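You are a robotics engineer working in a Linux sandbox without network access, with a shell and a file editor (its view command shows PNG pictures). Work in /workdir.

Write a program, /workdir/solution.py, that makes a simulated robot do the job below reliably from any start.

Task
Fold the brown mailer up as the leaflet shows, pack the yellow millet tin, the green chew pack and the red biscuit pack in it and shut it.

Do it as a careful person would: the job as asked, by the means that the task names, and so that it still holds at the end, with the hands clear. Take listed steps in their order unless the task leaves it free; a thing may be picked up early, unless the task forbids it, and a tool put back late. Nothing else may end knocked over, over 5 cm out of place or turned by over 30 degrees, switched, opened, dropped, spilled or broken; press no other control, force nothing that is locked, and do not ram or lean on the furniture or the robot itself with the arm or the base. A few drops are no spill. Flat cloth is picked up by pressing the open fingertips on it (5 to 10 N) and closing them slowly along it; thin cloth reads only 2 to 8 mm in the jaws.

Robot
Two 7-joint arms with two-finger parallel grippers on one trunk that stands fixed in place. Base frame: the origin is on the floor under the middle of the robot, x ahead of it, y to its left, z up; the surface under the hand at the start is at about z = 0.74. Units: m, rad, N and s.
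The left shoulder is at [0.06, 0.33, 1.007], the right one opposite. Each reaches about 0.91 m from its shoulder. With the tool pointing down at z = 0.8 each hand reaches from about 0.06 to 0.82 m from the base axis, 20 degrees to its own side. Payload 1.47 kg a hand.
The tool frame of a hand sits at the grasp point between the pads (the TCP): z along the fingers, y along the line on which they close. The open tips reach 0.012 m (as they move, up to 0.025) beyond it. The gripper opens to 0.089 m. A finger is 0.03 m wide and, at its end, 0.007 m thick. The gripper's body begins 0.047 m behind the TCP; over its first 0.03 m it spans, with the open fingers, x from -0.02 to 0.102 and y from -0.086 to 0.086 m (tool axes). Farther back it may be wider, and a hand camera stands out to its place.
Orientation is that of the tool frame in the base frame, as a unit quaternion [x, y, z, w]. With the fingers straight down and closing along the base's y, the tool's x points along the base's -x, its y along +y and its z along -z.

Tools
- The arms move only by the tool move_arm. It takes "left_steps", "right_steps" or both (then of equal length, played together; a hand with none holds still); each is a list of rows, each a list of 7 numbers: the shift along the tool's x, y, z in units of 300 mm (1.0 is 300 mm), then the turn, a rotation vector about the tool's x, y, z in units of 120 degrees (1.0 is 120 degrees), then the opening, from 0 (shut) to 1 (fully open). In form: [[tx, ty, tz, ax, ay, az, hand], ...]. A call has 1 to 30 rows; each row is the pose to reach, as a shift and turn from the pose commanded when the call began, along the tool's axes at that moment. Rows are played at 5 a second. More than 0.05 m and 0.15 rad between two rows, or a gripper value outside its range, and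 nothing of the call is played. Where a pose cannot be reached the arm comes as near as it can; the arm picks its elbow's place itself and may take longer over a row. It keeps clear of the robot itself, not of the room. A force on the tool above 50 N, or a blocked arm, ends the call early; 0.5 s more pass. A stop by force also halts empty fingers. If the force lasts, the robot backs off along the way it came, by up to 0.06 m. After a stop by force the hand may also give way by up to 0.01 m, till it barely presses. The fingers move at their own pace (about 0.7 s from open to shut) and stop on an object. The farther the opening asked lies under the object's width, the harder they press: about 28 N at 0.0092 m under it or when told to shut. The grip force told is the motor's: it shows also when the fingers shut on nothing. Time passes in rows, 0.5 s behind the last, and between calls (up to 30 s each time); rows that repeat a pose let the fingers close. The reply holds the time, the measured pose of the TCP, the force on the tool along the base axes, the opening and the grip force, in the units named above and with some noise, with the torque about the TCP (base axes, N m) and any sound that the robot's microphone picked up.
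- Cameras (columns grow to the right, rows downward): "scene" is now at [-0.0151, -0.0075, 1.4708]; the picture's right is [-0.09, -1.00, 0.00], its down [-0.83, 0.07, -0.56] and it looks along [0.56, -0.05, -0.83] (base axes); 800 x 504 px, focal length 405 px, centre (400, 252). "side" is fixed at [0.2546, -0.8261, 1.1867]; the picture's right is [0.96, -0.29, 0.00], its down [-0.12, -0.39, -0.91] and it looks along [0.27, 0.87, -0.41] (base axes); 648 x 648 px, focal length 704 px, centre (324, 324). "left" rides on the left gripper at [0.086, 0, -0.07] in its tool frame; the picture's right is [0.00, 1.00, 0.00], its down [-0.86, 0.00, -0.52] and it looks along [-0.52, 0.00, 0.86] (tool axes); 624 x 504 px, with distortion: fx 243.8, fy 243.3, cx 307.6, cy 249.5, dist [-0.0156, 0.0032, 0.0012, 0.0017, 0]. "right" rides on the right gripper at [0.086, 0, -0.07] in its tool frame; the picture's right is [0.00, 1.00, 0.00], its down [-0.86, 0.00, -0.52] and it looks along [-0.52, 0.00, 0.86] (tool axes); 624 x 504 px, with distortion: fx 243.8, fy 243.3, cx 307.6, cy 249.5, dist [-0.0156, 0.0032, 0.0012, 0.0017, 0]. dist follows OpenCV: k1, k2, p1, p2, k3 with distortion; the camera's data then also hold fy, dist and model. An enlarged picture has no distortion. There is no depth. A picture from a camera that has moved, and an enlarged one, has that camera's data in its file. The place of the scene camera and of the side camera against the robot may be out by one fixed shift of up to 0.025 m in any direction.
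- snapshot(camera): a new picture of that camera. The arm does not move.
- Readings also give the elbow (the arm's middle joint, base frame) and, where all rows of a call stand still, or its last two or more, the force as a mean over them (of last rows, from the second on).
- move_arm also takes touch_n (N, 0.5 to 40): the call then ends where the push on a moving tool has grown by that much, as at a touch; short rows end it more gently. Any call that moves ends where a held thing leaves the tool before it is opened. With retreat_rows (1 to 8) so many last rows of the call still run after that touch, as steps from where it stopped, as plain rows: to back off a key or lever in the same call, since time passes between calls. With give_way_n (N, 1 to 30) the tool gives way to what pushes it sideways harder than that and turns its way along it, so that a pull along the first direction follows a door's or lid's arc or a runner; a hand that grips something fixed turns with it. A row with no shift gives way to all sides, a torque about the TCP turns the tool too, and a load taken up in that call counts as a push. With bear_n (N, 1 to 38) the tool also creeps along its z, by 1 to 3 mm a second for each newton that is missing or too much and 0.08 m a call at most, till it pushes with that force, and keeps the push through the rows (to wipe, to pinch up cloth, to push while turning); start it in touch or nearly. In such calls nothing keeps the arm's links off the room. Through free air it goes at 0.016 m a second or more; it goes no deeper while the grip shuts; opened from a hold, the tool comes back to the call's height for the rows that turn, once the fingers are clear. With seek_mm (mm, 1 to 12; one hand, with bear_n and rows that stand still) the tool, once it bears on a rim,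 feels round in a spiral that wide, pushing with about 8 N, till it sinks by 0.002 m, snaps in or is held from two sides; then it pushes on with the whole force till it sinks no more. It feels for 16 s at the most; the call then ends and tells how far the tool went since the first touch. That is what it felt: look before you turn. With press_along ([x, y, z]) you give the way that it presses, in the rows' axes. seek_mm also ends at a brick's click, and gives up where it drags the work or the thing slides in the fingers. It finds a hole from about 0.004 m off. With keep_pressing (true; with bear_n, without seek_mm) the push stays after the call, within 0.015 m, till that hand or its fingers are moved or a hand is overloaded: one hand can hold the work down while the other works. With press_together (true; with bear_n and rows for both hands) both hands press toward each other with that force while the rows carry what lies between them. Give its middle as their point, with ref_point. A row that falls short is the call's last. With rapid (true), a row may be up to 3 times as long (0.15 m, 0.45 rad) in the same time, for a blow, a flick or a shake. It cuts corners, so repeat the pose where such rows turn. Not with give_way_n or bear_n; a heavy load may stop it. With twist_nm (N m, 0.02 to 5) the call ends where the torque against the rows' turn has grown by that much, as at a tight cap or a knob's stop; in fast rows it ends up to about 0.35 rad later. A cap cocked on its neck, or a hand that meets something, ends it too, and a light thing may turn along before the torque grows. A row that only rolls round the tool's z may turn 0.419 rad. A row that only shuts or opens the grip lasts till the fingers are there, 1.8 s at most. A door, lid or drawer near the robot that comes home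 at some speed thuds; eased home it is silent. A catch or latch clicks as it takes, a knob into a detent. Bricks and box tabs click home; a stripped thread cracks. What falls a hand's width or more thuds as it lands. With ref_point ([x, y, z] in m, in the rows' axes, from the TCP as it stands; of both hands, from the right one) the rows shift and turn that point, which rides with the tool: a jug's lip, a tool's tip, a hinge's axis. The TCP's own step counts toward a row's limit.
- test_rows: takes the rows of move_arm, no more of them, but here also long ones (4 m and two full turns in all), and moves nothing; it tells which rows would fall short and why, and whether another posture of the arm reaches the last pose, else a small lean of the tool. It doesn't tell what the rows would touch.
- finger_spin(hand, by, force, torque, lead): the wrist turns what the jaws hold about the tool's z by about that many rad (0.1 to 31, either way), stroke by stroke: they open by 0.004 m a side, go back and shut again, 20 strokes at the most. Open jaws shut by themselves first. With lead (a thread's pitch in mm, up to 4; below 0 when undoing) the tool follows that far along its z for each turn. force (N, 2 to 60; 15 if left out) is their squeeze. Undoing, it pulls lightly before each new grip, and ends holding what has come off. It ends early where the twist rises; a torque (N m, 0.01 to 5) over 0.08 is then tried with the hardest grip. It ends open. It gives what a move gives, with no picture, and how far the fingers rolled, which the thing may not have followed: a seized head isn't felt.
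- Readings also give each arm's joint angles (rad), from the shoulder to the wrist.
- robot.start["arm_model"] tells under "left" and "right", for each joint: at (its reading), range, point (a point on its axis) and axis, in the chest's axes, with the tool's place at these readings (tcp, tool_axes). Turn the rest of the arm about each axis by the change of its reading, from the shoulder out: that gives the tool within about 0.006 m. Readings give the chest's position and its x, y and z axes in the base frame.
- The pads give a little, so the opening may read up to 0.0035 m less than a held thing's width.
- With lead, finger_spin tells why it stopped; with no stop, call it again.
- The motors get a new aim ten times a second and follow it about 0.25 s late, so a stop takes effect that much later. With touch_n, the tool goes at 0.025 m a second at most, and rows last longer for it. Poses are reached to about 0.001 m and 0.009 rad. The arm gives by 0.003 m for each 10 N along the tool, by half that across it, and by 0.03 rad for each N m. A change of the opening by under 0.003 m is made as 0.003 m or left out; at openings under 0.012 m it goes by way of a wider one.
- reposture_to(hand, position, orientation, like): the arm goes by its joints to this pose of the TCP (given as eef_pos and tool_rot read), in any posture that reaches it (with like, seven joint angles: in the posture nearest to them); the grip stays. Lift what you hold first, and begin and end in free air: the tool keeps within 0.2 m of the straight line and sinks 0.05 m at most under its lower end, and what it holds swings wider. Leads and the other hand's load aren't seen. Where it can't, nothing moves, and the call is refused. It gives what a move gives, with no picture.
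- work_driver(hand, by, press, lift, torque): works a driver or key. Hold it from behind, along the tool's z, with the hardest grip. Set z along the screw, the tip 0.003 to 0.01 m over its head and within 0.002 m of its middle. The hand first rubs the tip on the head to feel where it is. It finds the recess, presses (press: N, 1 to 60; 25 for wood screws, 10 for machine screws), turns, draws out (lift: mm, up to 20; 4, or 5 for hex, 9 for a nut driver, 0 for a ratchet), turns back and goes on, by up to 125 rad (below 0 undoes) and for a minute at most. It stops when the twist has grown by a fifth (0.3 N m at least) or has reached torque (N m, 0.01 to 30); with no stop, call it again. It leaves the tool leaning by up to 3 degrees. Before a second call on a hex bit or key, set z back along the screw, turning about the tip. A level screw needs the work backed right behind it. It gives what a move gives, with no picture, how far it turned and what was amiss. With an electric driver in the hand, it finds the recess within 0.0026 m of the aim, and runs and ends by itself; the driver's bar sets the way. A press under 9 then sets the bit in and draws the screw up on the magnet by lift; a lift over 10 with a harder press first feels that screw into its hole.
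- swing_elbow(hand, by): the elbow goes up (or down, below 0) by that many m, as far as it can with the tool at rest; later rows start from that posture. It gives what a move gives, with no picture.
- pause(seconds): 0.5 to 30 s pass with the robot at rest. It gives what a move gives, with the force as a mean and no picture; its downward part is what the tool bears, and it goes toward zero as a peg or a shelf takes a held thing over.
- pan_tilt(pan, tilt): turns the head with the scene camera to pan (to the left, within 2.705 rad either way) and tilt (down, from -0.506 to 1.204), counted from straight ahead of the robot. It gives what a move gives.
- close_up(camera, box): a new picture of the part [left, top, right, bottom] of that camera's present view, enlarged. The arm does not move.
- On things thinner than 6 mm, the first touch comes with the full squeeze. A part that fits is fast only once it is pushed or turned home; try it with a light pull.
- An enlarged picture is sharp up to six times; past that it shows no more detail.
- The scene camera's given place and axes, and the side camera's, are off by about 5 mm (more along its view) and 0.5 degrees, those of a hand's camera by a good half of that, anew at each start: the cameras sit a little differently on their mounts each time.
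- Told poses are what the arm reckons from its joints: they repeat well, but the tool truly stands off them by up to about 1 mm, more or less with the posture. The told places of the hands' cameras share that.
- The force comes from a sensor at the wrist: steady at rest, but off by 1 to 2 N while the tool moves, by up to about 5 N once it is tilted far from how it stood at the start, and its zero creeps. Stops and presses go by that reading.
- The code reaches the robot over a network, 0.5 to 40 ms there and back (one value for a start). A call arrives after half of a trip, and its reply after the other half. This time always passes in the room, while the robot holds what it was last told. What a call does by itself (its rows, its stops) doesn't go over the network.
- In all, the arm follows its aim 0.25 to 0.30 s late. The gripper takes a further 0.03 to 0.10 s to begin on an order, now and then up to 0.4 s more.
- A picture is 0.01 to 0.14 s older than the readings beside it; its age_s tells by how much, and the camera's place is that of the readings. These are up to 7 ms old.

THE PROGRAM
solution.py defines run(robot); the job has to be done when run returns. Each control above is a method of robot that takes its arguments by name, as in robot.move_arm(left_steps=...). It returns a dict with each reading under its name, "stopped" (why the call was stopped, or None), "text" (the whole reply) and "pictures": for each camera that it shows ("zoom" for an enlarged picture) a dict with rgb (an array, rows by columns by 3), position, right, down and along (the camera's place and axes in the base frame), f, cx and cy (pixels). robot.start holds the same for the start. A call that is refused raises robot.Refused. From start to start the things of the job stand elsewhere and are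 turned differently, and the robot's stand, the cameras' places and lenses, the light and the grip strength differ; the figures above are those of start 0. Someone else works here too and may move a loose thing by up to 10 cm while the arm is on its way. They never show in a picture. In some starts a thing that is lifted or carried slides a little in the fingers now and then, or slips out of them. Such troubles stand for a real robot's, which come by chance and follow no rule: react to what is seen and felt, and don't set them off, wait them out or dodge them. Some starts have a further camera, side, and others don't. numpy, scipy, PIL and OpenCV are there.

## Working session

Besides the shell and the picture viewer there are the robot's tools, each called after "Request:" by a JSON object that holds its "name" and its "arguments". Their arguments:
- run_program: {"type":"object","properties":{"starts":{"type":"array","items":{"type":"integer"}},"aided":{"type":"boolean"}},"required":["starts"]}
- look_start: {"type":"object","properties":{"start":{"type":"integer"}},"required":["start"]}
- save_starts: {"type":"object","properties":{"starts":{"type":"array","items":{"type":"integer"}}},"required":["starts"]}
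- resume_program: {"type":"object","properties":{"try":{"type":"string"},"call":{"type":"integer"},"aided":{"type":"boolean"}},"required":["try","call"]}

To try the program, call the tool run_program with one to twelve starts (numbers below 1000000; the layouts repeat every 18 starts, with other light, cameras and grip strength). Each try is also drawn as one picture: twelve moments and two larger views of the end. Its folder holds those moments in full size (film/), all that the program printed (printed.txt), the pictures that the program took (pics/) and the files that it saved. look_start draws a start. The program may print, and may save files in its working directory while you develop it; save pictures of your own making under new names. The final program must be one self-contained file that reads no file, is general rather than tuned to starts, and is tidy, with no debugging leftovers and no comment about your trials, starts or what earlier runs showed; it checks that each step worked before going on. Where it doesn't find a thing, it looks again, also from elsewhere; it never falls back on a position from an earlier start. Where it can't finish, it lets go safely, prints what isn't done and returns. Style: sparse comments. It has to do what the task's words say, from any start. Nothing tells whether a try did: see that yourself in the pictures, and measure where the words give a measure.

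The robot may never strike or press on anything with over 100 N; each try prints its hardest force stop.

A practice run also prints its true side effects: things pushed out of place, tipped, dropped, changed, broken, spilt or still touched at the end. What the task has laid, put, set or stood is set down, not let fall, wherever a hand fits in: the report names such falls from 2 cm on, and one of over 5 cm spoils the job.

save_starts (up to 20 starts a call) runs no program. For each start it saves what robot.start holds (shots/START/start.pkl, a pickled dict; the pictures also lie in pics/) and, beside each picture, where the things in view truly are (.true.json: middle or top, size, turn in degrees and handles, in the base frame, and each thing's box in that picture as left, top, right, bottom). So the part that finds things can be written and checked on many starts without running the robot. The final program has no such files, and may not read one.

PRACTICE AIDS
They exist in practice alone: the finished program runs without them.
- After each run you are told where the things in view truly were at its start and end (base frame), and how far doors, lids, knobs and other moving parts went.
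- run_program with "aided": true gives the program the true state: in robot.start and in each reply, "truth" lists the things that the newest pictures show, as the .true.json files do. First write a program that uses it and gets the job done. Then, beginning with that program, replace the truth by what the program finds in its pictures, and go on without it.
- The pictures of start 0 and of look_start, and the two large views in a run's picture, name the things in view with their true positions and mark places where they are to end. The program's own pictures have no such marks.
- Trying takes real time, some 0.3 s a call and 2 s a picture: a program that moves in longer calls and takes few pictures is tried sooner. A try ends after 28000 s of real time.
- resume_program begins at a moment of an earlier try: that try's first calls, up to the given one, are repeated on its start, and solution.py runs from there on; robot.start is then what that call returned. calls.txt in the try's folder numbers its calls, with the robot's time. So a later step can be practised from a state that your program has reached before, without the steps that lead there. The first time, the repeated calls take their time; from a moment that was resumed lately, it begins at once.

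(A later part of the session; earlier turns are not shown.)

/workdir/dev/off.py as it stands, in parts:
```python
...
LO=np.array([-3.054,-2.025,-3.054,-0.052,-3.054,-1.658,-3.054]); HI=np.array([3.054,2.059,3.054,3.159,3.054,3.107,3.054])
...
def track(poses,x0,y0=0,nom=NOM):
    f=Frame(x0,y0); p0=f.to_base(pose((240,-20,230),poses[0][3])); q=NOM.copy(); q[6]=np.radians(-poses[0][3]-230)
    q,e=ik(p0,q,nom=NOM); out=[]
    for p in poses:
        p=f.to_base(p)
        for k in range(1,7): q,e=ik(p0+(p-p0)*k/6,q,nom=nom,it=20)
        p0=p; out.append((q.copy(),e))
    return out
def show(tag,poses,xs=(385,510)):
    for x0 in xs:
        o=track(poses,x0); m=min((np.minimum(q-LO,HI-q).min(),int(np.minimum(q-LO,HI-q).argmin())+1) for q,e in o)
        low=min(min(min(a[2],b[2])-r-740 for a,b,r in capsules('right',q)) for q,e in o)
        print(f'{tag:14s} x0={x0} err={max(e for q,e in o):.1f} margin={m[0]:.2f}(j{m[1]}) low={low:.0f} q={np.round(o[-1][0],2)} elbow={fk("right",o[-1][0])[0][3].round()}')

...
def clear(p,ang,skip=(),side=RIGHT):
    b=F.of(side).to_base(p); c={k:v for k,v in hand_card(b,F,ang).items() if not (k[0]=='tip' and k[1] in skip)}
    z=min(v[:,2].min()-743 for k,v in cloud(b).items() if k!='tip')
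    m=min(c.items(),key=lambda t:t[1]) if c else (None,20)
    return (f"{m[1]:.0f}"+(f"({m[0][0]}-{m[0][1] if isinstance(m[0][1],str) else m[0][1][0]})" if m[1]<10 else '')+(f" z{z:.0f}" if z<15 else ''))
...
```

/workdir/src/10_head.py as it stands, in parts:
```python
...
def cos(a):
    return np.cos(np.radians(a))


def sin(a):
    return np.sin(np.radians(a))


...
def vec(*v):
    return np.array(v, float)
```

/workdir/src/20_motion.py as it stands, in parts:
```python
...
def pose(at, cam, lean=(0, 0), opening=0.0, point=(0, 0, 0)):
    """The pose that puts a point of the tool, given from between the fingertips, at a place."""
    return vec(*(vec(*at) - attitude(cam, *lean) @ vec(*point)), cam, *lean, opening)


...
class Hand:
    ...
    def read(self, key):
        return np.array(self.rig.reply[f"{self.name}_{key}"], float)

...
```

Request:
{"name": "resume_program", "arguments": {"try": "042_start0", "call": 200, "aided": true}}

```text
start 0: the program ran to its end; ended at 597 s after 76 calls; force stops 0; side effects: none; picture: runs/044_start0/film.png
truly, at the start (base frame, m): brown mailer middle [0.453, -0.07, 0.741], turned -69.0 degrees; yellow millet tin middle [0.6, 0.274, 0.748], turned 97.0 degrees; brown mailer inside top [0.457, -0.068, 0.743], turned -69.0 degrees; green chew pack middle [0.386, -0.354, 0.748], turned 30.0 degrees; red biscuit pack middle [0.571, -0.404, 0.748], turned -151.0 degrees; brown mailer left wall top middle [0.393, 0.087, 0.741], turned to 0.0 degrees (shut 90.0, open 0.0); brown mailer left inner wall middle [0.38, 0.12, 0.741], turned to 0.0 degrees (shut 90.0, open 0.0); brown mailer left outer wall middle [0.406, 0.053, 0.741], turned to -0.0 degrees (shut 90.0, open 0.0); brown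 mailer right front ear middle [0.414, -0.213, 0.741], turned to -0.0 degrees (shut 90.0, open 0.0); brown mailer left front ear middle [0.328, 0.011, 0.741], turned to -0.0 degrees (shut 90.0, open 0.0); brown mailer left back ear middle [0.493, 0.074, 0.741], turned to 0.0 degrees (shut 90.0, open 0.0); brown mailer right outer wall middle [0.501, -0.192, 0.741], turned to -0.0 degrees (shut 90.0, open 0.0); brown mailer right wall top middle [0.514, -0.226, 0.741], turned to 0.0 degrees (shut 90.0, open 0.0); brown mailer right inner wall middle [0.527, -0.26, 0.741], turned to 0.0 degrees (shut 90.0, open 0.0); brown mailer front wall middle [0.37, -0.102, 0.741], turned to 0.0 degrees (shut 90.0, open 0.0); brown mailer left lid wing middle [0.579, 0.098, 0.741], turned to 0.0 degrees (shut 90.0, open 0.0)
truly, at the end (base frame, m): brown mailer middle [0.503, -0.014, 0.741], turned -94.0 degrees; yellow millet tin middle [0.6, 0.274, 0.748], turned 97.0 degrees; brown mailer inside top [0.507, -0.014, 0.743], turned -94.0 degrees; green chew pack middle [0.386, -0.354, 0.748], turned 30.0 degrees; red biscuit pack middle [0.571, -0.404, 0.748], turned -151.0 degrees; brown mailer right wall top middle [0.496, -0.109, 0.807], turned to 91.0 degrees (shut 90.0, open 0.0); brown mailer left wall top middle [0.51, 0.081, 0.808], turned to 88.3 degrees (shut 90.0, open 0.0); brown mailer right outer wall middle [0.495, -0.112, 0.775], turned to 89.6 degrees (shut 90.0, open 0.0); brown mailer right front ear middle [0.464, -0.107, 0.773], turned to 89.5 degrees (shut 90.0, open 0.0); brown mailer right lid wing middle [0.498, -0.101, 0.781], turned to 90.3 degrees (shut 90.0, open 0.0); brown mailer right inner wall middle [0.496, -0.105, 0.775], turned to 88.4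 degrees (shut 90.0, open 0.0); brown mailer right back ear middle [0.526, -0.111, 0.773], turned to 89.5 degrees (shut 90.0, open 0.0); brown mailer left outer wall middle [0.51, 0.084, 0.775], turned to 89.6 degrees (shut 90.0, open 0.0); brown mailer left lid wing middle [0.511, 0.072, 0.781], turned to 90.2 degrees (shut 90.0, open 0.0); brown mailer left inner wall middle [0.51, 0.077, 0.775], turned to 91.1 degrees (shut 90.0, open 0.0); brown mailer left back ear middle [0.541, 0.078, 0.773], turned to 89.5 degrees (shut 90.0, open 0.0)
truly, parts that move: brown mailer left wall top turns from 90 (shut) to 0 (open) degrees: 0 at the start, 0 to 89.1 on the way, 88.3 at the end; brown mailer left inner wall turns from 90 (shut) to 0 (open) degrees: 0 at the start, 0 to 91.1 on the way, 91.1 at the end; brown mailer left outer wall turns from 90 (shut) to 0 (open) degrees: -0 at the start, -0 to 90.4 on the way, 89.6 at the end; brown mailer right front ear turns from 90 (shut) to 0 (open) degrees: -0 at the start, -0 to 89.5 on the way, 89.5 at the end; brown mailer left front ear turns from 90 (shut) to 0 (open) degrees: -0 at the start, -0 to 90 on the way, 89.5 at the end; brown mailer left back ear turns from 90 (shut) to 0 (open) degrees: 0 at the start, 0 to 90 on the way, 89.5 at the end; brown mailer right outer wall turns from 90 (shut) to 0 (open) degrees: -0 at the start, -0 to 89.6 on the way, 89.6 at the end; brown mailer right wall top turns from 90 (shut) to 0 (open) degrees: 0 at the start, 0 to 91.4 on the way, 91 at the end
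  -0.6]/-0.2 Rwing=1 Rtop=91 Ltop=89 Router=90 Rinner=88 LfE=90 Louter=90 RbE=90 Linner=90 front=90 back=89 LbE=90 lid=-1
#7 90 d[ 0.  -0.6]/-0.2 tilt1 Rwing=89 front=91 Fr[ 1.6  0.5 -0.1] Fl[-1.  -0.5  0. ]
#8 top d[-0.9  0.5]/0.5 Rwing=172 front=90 lid=-4 Fr[ 1.  -1.6  0.3] Fl[-0.9  0.9  1.1]
#9 free d[ 0.  -0.3]/-0.1 Rwing=90 lid=-1
#15 CHECK d[0. 0.]/0.0 Rwing=90 Rtop=91 Ltop=89 Router=90 Rinner=88 LfE=90 Louter=90 RbE=90 Linner=90 front=90 back=89 LbE=90
#21 at d[0. 0.]/0.0 
#22 90 d[-0.  -0.2]/0.1 Lwing=88 Fr[ 1.1 -1.  -0.2] Fl[-1.6  0.7 -0.2]
#23 top d[0.  0.8]/-0.4 Lwing=172 lid=-4 Fr[0.1 1.3 0.6] Fl[ 0.2 -1.3  0.5]
#24 free d[-0.   0.3]/-0.1 Lwing=90 lid=-1
#29 flap w=2.7 d[0. 0.]/0.0 flap=1 lid=-0 Fl[0.2 0.3 2.1]
#30 104 d[1.3 3.4]/-0.6 tilt1 flap=98 front=89 back=86 lid=9 Fr[-0.2  4.5  0.1] Fl[ 0.2 -5.9  6.2] !r:body-flap0,body-Rwing1 !l:link-Lwing0
#33 free d[0. 0.]/0.0 flap=51 back=89 lid=0 Fl[ 0.6 -0.1  0.9]
#33 CHECK d[0. 0.]/0.0 Rwing=90 Lwing=90 Rtop=91 Ltop=89 Router=90 flap=51 Rinner=88 LfE=90 Louter=90 RbE=90 Linner=90 front=90 back=89 LbE=90 Fl[ 0.6 -0.1  0.9]
#43 CHECK braced d[0. 0.]/0.0 Rwing=90 Lwing=90 Rtop=91 Ltop=89 Router=90 flap=51 Rinner=88 LfE=90 Louter=90 RbE=90 Linner=90 front=90 back=89 LbE=90 Fl[-0.4 -0.9 16.8]
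#45 tuck (0, 80) w=50.5 d[ 0. -0.]/0.0 flap=74 lid=3 Fr[-0.2 -0.4  2.5] Fl[-0.5 -0.5 16.6]
#46 tuck (2, 105) w=42.9 d[ 0. -0.]/0.0 flap=100 Fr[ 0.8 -0.5  4. ] Fl[-0.6 -0.5 16.5]
#47 tuck (12, 114) w=42.9 d[ 0. -0.]/0.0 flap=111 back=91 lid=12 Fr[ 0.4 -0.5  3.8] Fl[-0.4 -0.3 16.5]
#48 tuck (34, 114) w=48.6 d[0. 0.]/0.0 flap=112 lid=27 Fr[1.2 0.1 6.3] Fl[-0.6 -0.5 16.4]
#49 tuck (57, 114) w=48.3 d[0. 0.]/0.0 flap=114 lid=52 Fr[ 0.7 -0.4  3.4] Fl[-0.6 -0.3 16.6]
#50 tuck (67, 110) w=54.0 d[0. 0.]/0.0 flap=108 lid=62 Fr[ 0.1 -3.2  5.1] Fl[-0.4 -0.1 16.4]
#52 down 69 d[0. 0.]/0.0 flap=105 front=89 Fr[1.5 1.3 5.9] Fl[-0.4 -0.4 16.3]
#53 down 78 d[0. 0.]/0.0 flap=102 lid=74 Fr[ 0.6 -0.1  3.8] Fl[-0.7 -0.3 16.4]
#54 down 86 d[0. 0.]/0.0 flap=96 lid=83 Fr[ 0.4 -0.2  3.2] Fl[-0.6 -0.3 16.4]
#55 down 92 d[0. 0.]/0.0 flap=91 lid=89 Fr[ 0.4 -0.1  3.1] Fl[-0.7 -0.6 16.4]
#56 free d[0. 0.]/0.0  Fl[-0.9 -0.6 16.4]
#65 press z=64.7 d[ 7.1 -0.5]/0.0 flap=88 lid=91 Fr[-0.   0.1  4.2] Fl[-1.3  0.9  0.7]
#67 press z=64.6 d[ 7.1 -0.5]/0.0  Fr[ 1.  -1.  13.4] Fl[-1.   0.6  0.4]
#73 CHECK end d[0. 0.]/0.0 Rwing=90 Lwing=90 Rtop=91 Ltop=88 Router=90 flap=88 Rinner=88 LfE=90 Louter=90 RbE=90 Linner=91 front=89 back=91 LbE=90 lid=91 RfE=90
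```

View /workdir/runs/044_start0/shots.png

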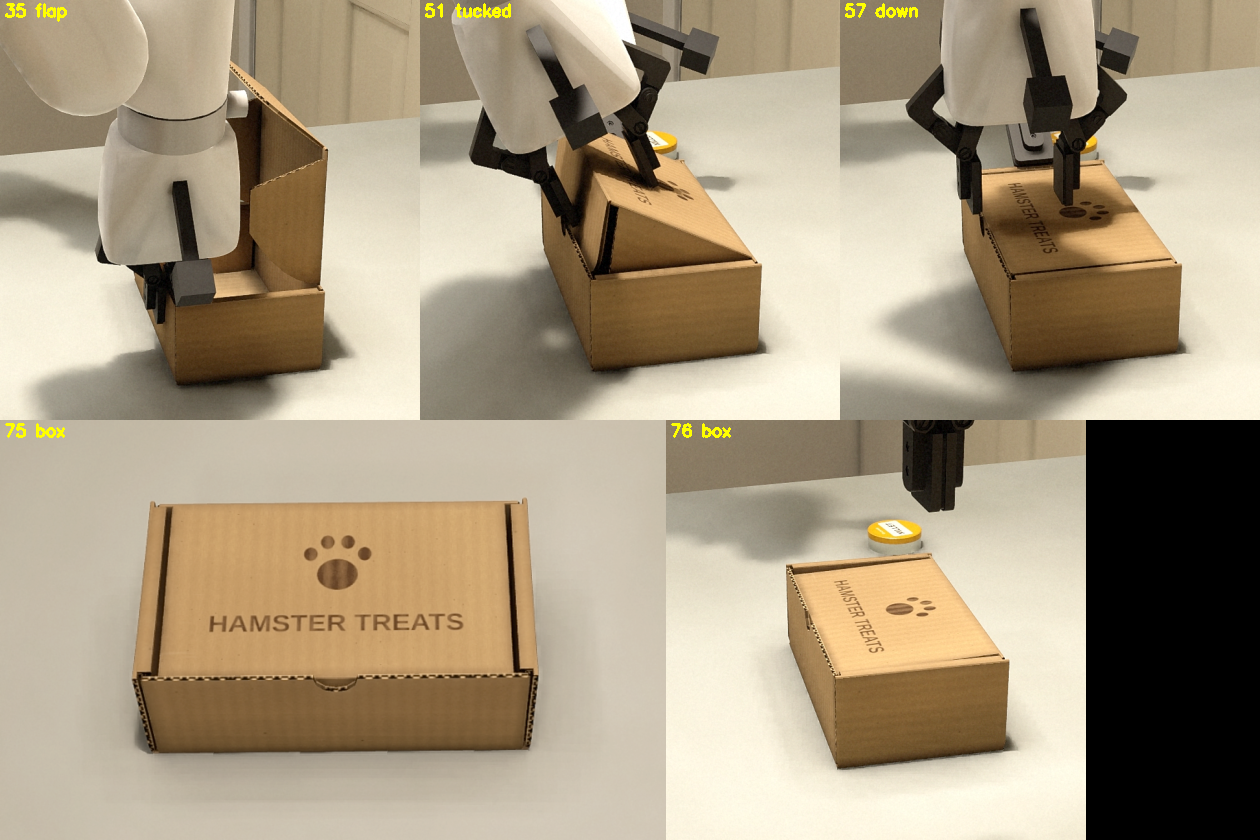

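```bash
cd /workdir; ls shots/0 shots/0/pics; cat shots/0/pics/*scene.json; echo; python3 -c "
import json,glob
t=json.load(open(glob.glob('shots/0/pics/*scene.true.json')[0]))
for x in (t if isinstance(t,list) else t['things']): 
    if 'now' not in x: print(x)
"
python3 - <<'E'
import cv2,glob,numpy as np
ims=[cv2.resize(cv2.imread(glob.glob(f'/workdir/shots/{i}/pics/*scene.png')[0]),(480,302),interpolation=cv2.INTER_AREA) for i in range(18)]
for i,m in enumerate(ims): cv2.putText(m,str(i),(4,20),0,0.7,(0,255,255),2)
ims+= [ims[0]*0]*2
cv2.imwrite('/workdir/pics/scenes.png',np.vstack([np.hstack(ims[i:i+4]) for i in range(0,20,4)]))
E
```

```text
shots/0:
pics
start.pkl

shots/0/pics:
000_left.json
000_left.png
000_left.true.json
000_right.json
000_right.png
000_right.true.json
000_scene.json
000_scene.png
000_scene.true.json
000_side.json
000_side.png
000_side.true.json
{"position": [-0.0151, -0.0075, 1.4708], "right": [-0.0853, -0.9964, 0.0], "down": [-0.8251, 0.0706, -0.5606], "along": [0.5585, -0.0478, -0.8281], "f": 404.9, "cx": 400.0, "cy": 252.0, "age_s": 0.096}
{'name': 'brown mailer', 'centre': [0.453, -0.07, 0.741], 'size': [0.196, 0.113, 0.003], 'yaw': -69.0, 'tilt': 0, 'foot_top_z': [0.74, 0.743], 'box': [359, 217, 464, 290]}
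{'name': 'yellow millet tin', 'centre': [0.6, 0.274, 0.748], 'size': [0.051, 0.051, 0.017], 'yaw': 97.0, 'tilt': 0, 'foot_top_z': [0.74, 0.757], 'box': [244, 197, 268, 218]}
{'name': 'brown mailer inside', 'top': [0.457, -0.068, 0.743], 'size': [0.152, 0.086], 'yaw': -69.0}
{'name': 'green chew pack', 'centre': [0.386, -0.354, 0.748], 'size': [0.075, 0.034, 0.017], 'yaw': 30.0, 'tilt': 0, 'foot_top_z': [0.74, 0.757], 'box': [530, 248, 570, 285]}
{'name': 'red biscuit pack', 'centre': [0.571, -0.404, 0.748], 'size': [0.06, 0.042, 0.017], 'yaw': -151.0, 'tilt': 0, 'foot_top_z': [0.74, 0.757], 'box': [532, 184, 565, 212]}
```

View /workdir/pics/scenes.png

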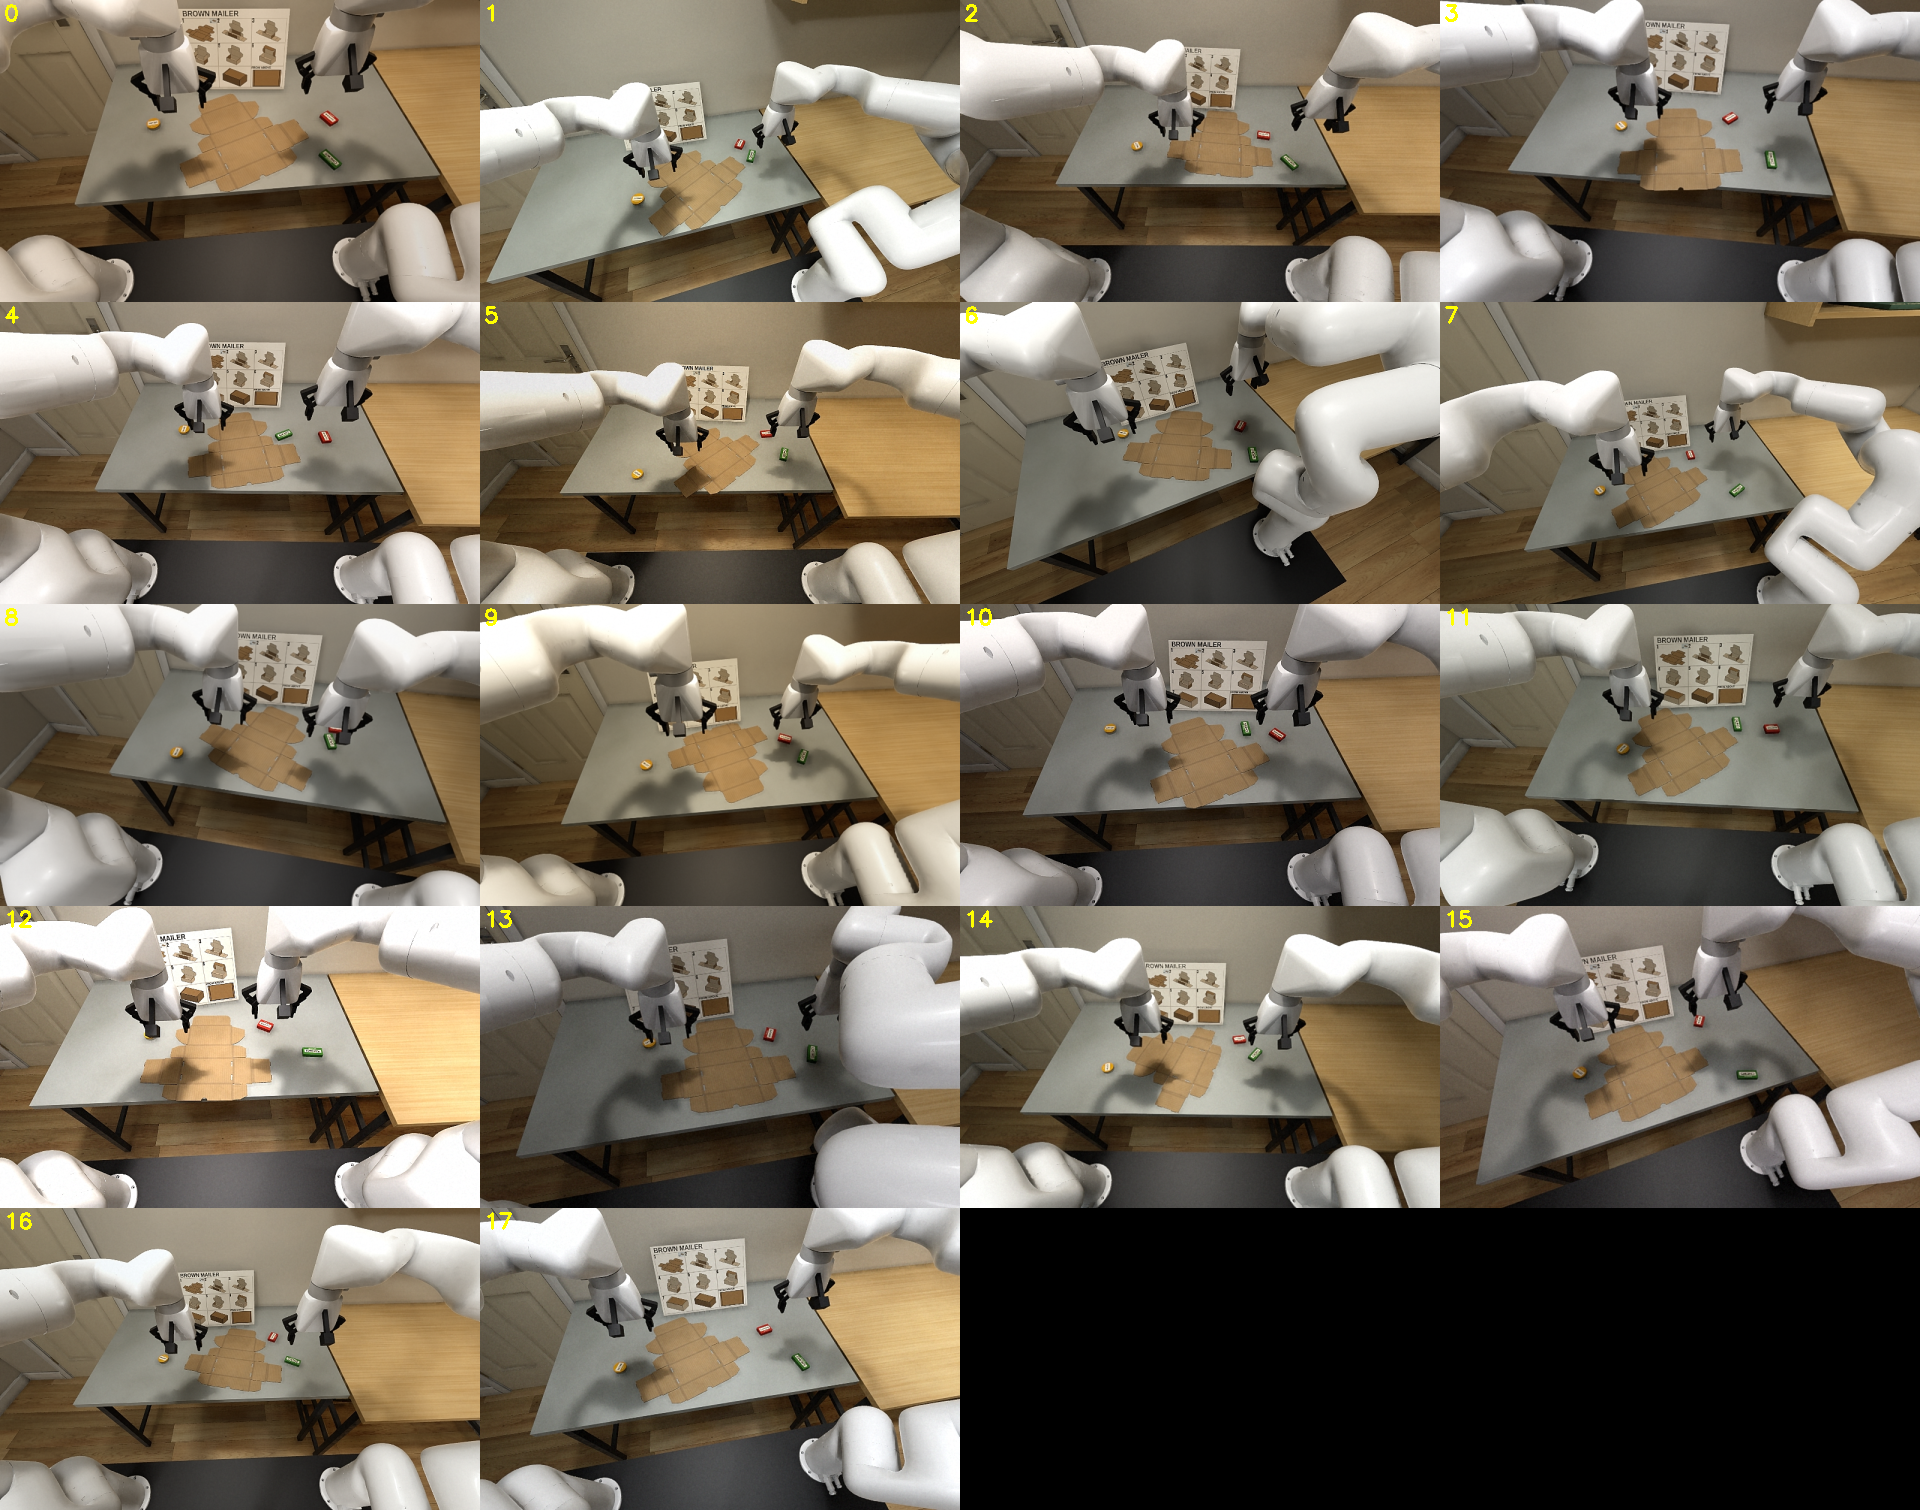

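```bash
cd /workdir; cat > dev/e9.py <<'E'
exec(open('/workdir/dev/off.py').read())
box={'front':89,'back':89,'lid':-1}
for s in (1,-1): box.update({('front ear',s):90,('back ear',s):90,('outer',s):90,('top',s):90,('inner',s):90})
for name,x,w in (('chew',56,34),('bisc',52,42),('tin',4,51)):
  for tilt in ((14,18,22) if name!='tin' else (0,)):
    z=2.9+5*cos(tilt)+w/2*sin(tilt)
    ps=[pose((x,2,z+dz),-90,(-tilt,-4),w+10) for dz in (0,10,30,60,85)]
    print(name,tilt,[clear(p,box,('floor',)) for p in ps]); 
  show(name,[pose((270,-30,30),-90),pose((180,-30,90),-90)]+ps[::-1],(490,502))
# far picks
for (X,Y) in ((776,-143),(728,-50),(760,-480),(700,-330),(320,-450),(317,-200),(450,-500)):
  d=np.hypot(X-60,Y+330); az=np.degrees(np.arctan2(Y+330,X-60)); out=[]
  for lean in (0,25):
    for cam in (-110,-135,-225,-270,-315,-380):
      u=vec(cos(cam),sin(cam)); s=-np.sign(u@vec(-sin(az),cos(az)))
      ps=[pose((-Y,X-450,z),cam,lean*s*u,70) for z in (90,6)]
      o=track(ps,450); out.append(f"{max(e for q,e in o):.0f}/{min(np.minimum(q-LO,HI-q).min() for q,e in o):.1f}")
    out.append('|')
  print(X,Y,round(d),*out)
E
python3 dev/e9.py
```

```text
chew 14 ['3(tip-inner)', '3(tip-inner)', '3(tip-inner)', '8(body-lid)', '9(body-flap)']
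chew 18 ['4(tip-inner)', '4(tip-inner)', '4(tip-inner)', '8(body-lid)', '9(body-flap)']
chew 22 ['5(tip-inner)', '5(tip-inner)', '5(tip-inner)', '8(body-lid)', '9(body-flap)']
chew           x0=490 err=3.7 margin=0.00(j7) low=132 q=[ 0.9  0.6 -0.2  1.9 -0.2  0.9 -2.3] elbow=[ 191. -176. 1225.]
chew           x0=502 err=6.5 margin=0.00(j7) low=132 q=[ 0.9  0.6 -0.2  1.8 -0.2  0.9 -2.3] elbow=[ 197. -174. 1220.]
bisc 14 ['3(tip-inner)', '3(tip-inner)', '3(tip-inner)', '8(body-lid)', '9(body-flap)']
bisc 18 ['4(tip-inner)', '4(tip-inner)', '4(tip-inner)', '8(body-lid)', '9(body-flap)']
bisc 22 ['6(body-lid)', '6(tip-inner)', '6(tip-inner)', '8(body-lid)', '8(body-flap)']
bisc           x0=490 err=3.7 margin=0.00(j7) low=133 q=[ 0.9  0.6 -0.2  1.9 -0.2  0.9 -2.3] elbow=[ 192. -175. 1224.]
bisc           x0=502 err=6.5 margin=0.00(j7) low=133 q=[ 0.9  0.6 -0.2  1.8 -0.2  1.  -2.3] elbow=[ 197. -173. 1219.]
tin 0 ['6(body-lid)', '6(body-lid)', '7(body-lid)', '8(body-lid)', '9(body-flap)']
tin            x0=490 err=3.7 margin=0.00(j7) low=136 q=[ 0.8  0.5 -0.1  2.   0.1  0.6 -2.5] elbow=[ 195. -202. 1240.]
tin            x0=502 err=6.5 margin=0.00(j7) low=136 q=[ 0.8  0.5 -0.1  2.   0.1  0.6 -2.5] elbow=[ 201. -200. 1235.]
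776 -143 740 20/0.5 20/0.5 20/0.5 20/0.5 20/0.5 20/0.5 | 0/0.7 0/0.9 0/1.1 0/1.1 0/0.9 0/1.0 |
728 -50 724 6/0.4 6/0.4 5/0.5 6/0.4 6/0.4 5/0.4 | 0/0.9 0/1.0 0/1.2 0/1.2 0/1.0 0/1.1 |
760 -480 716 2/0.0 0/0.4 0/0.6 0/0.6 0/0.6 0/0.6 | 1/0.0 0/0.6 0/1.1 0/1.2 0/1.2 0/0.8 |
700 -330 640 0/0.1 0/0.6 0/1.2 0/1.2 0/1.2 0/1.2 | 0/0.3 0/1.0 0/1.4 0/1.2 0/1.3 0/1.3 |
320 -450 286 0/0.1 0/0.3 0/0.3 0/0.3 0/0.3 0/0.3 | 26/0.0 0/0.0 0/0.2 10/0.0 0/0.0 0/0.4 |
317 -200 288 0/0.3 0/0.3 0/0.3 0/0.3 0/0.3 0/0.3 | 0/0.1 0/0.3 18/0.0 0/0.0 0/0.3 0/0.1 |
450 -500 425 37/0.0 0/0.0 0/0.8 0/0.8 0/0.8 0/0.8 | 17/0.0 0/0.4 0/0.7 0/0.4 0/0.4 0/0.8 |
```

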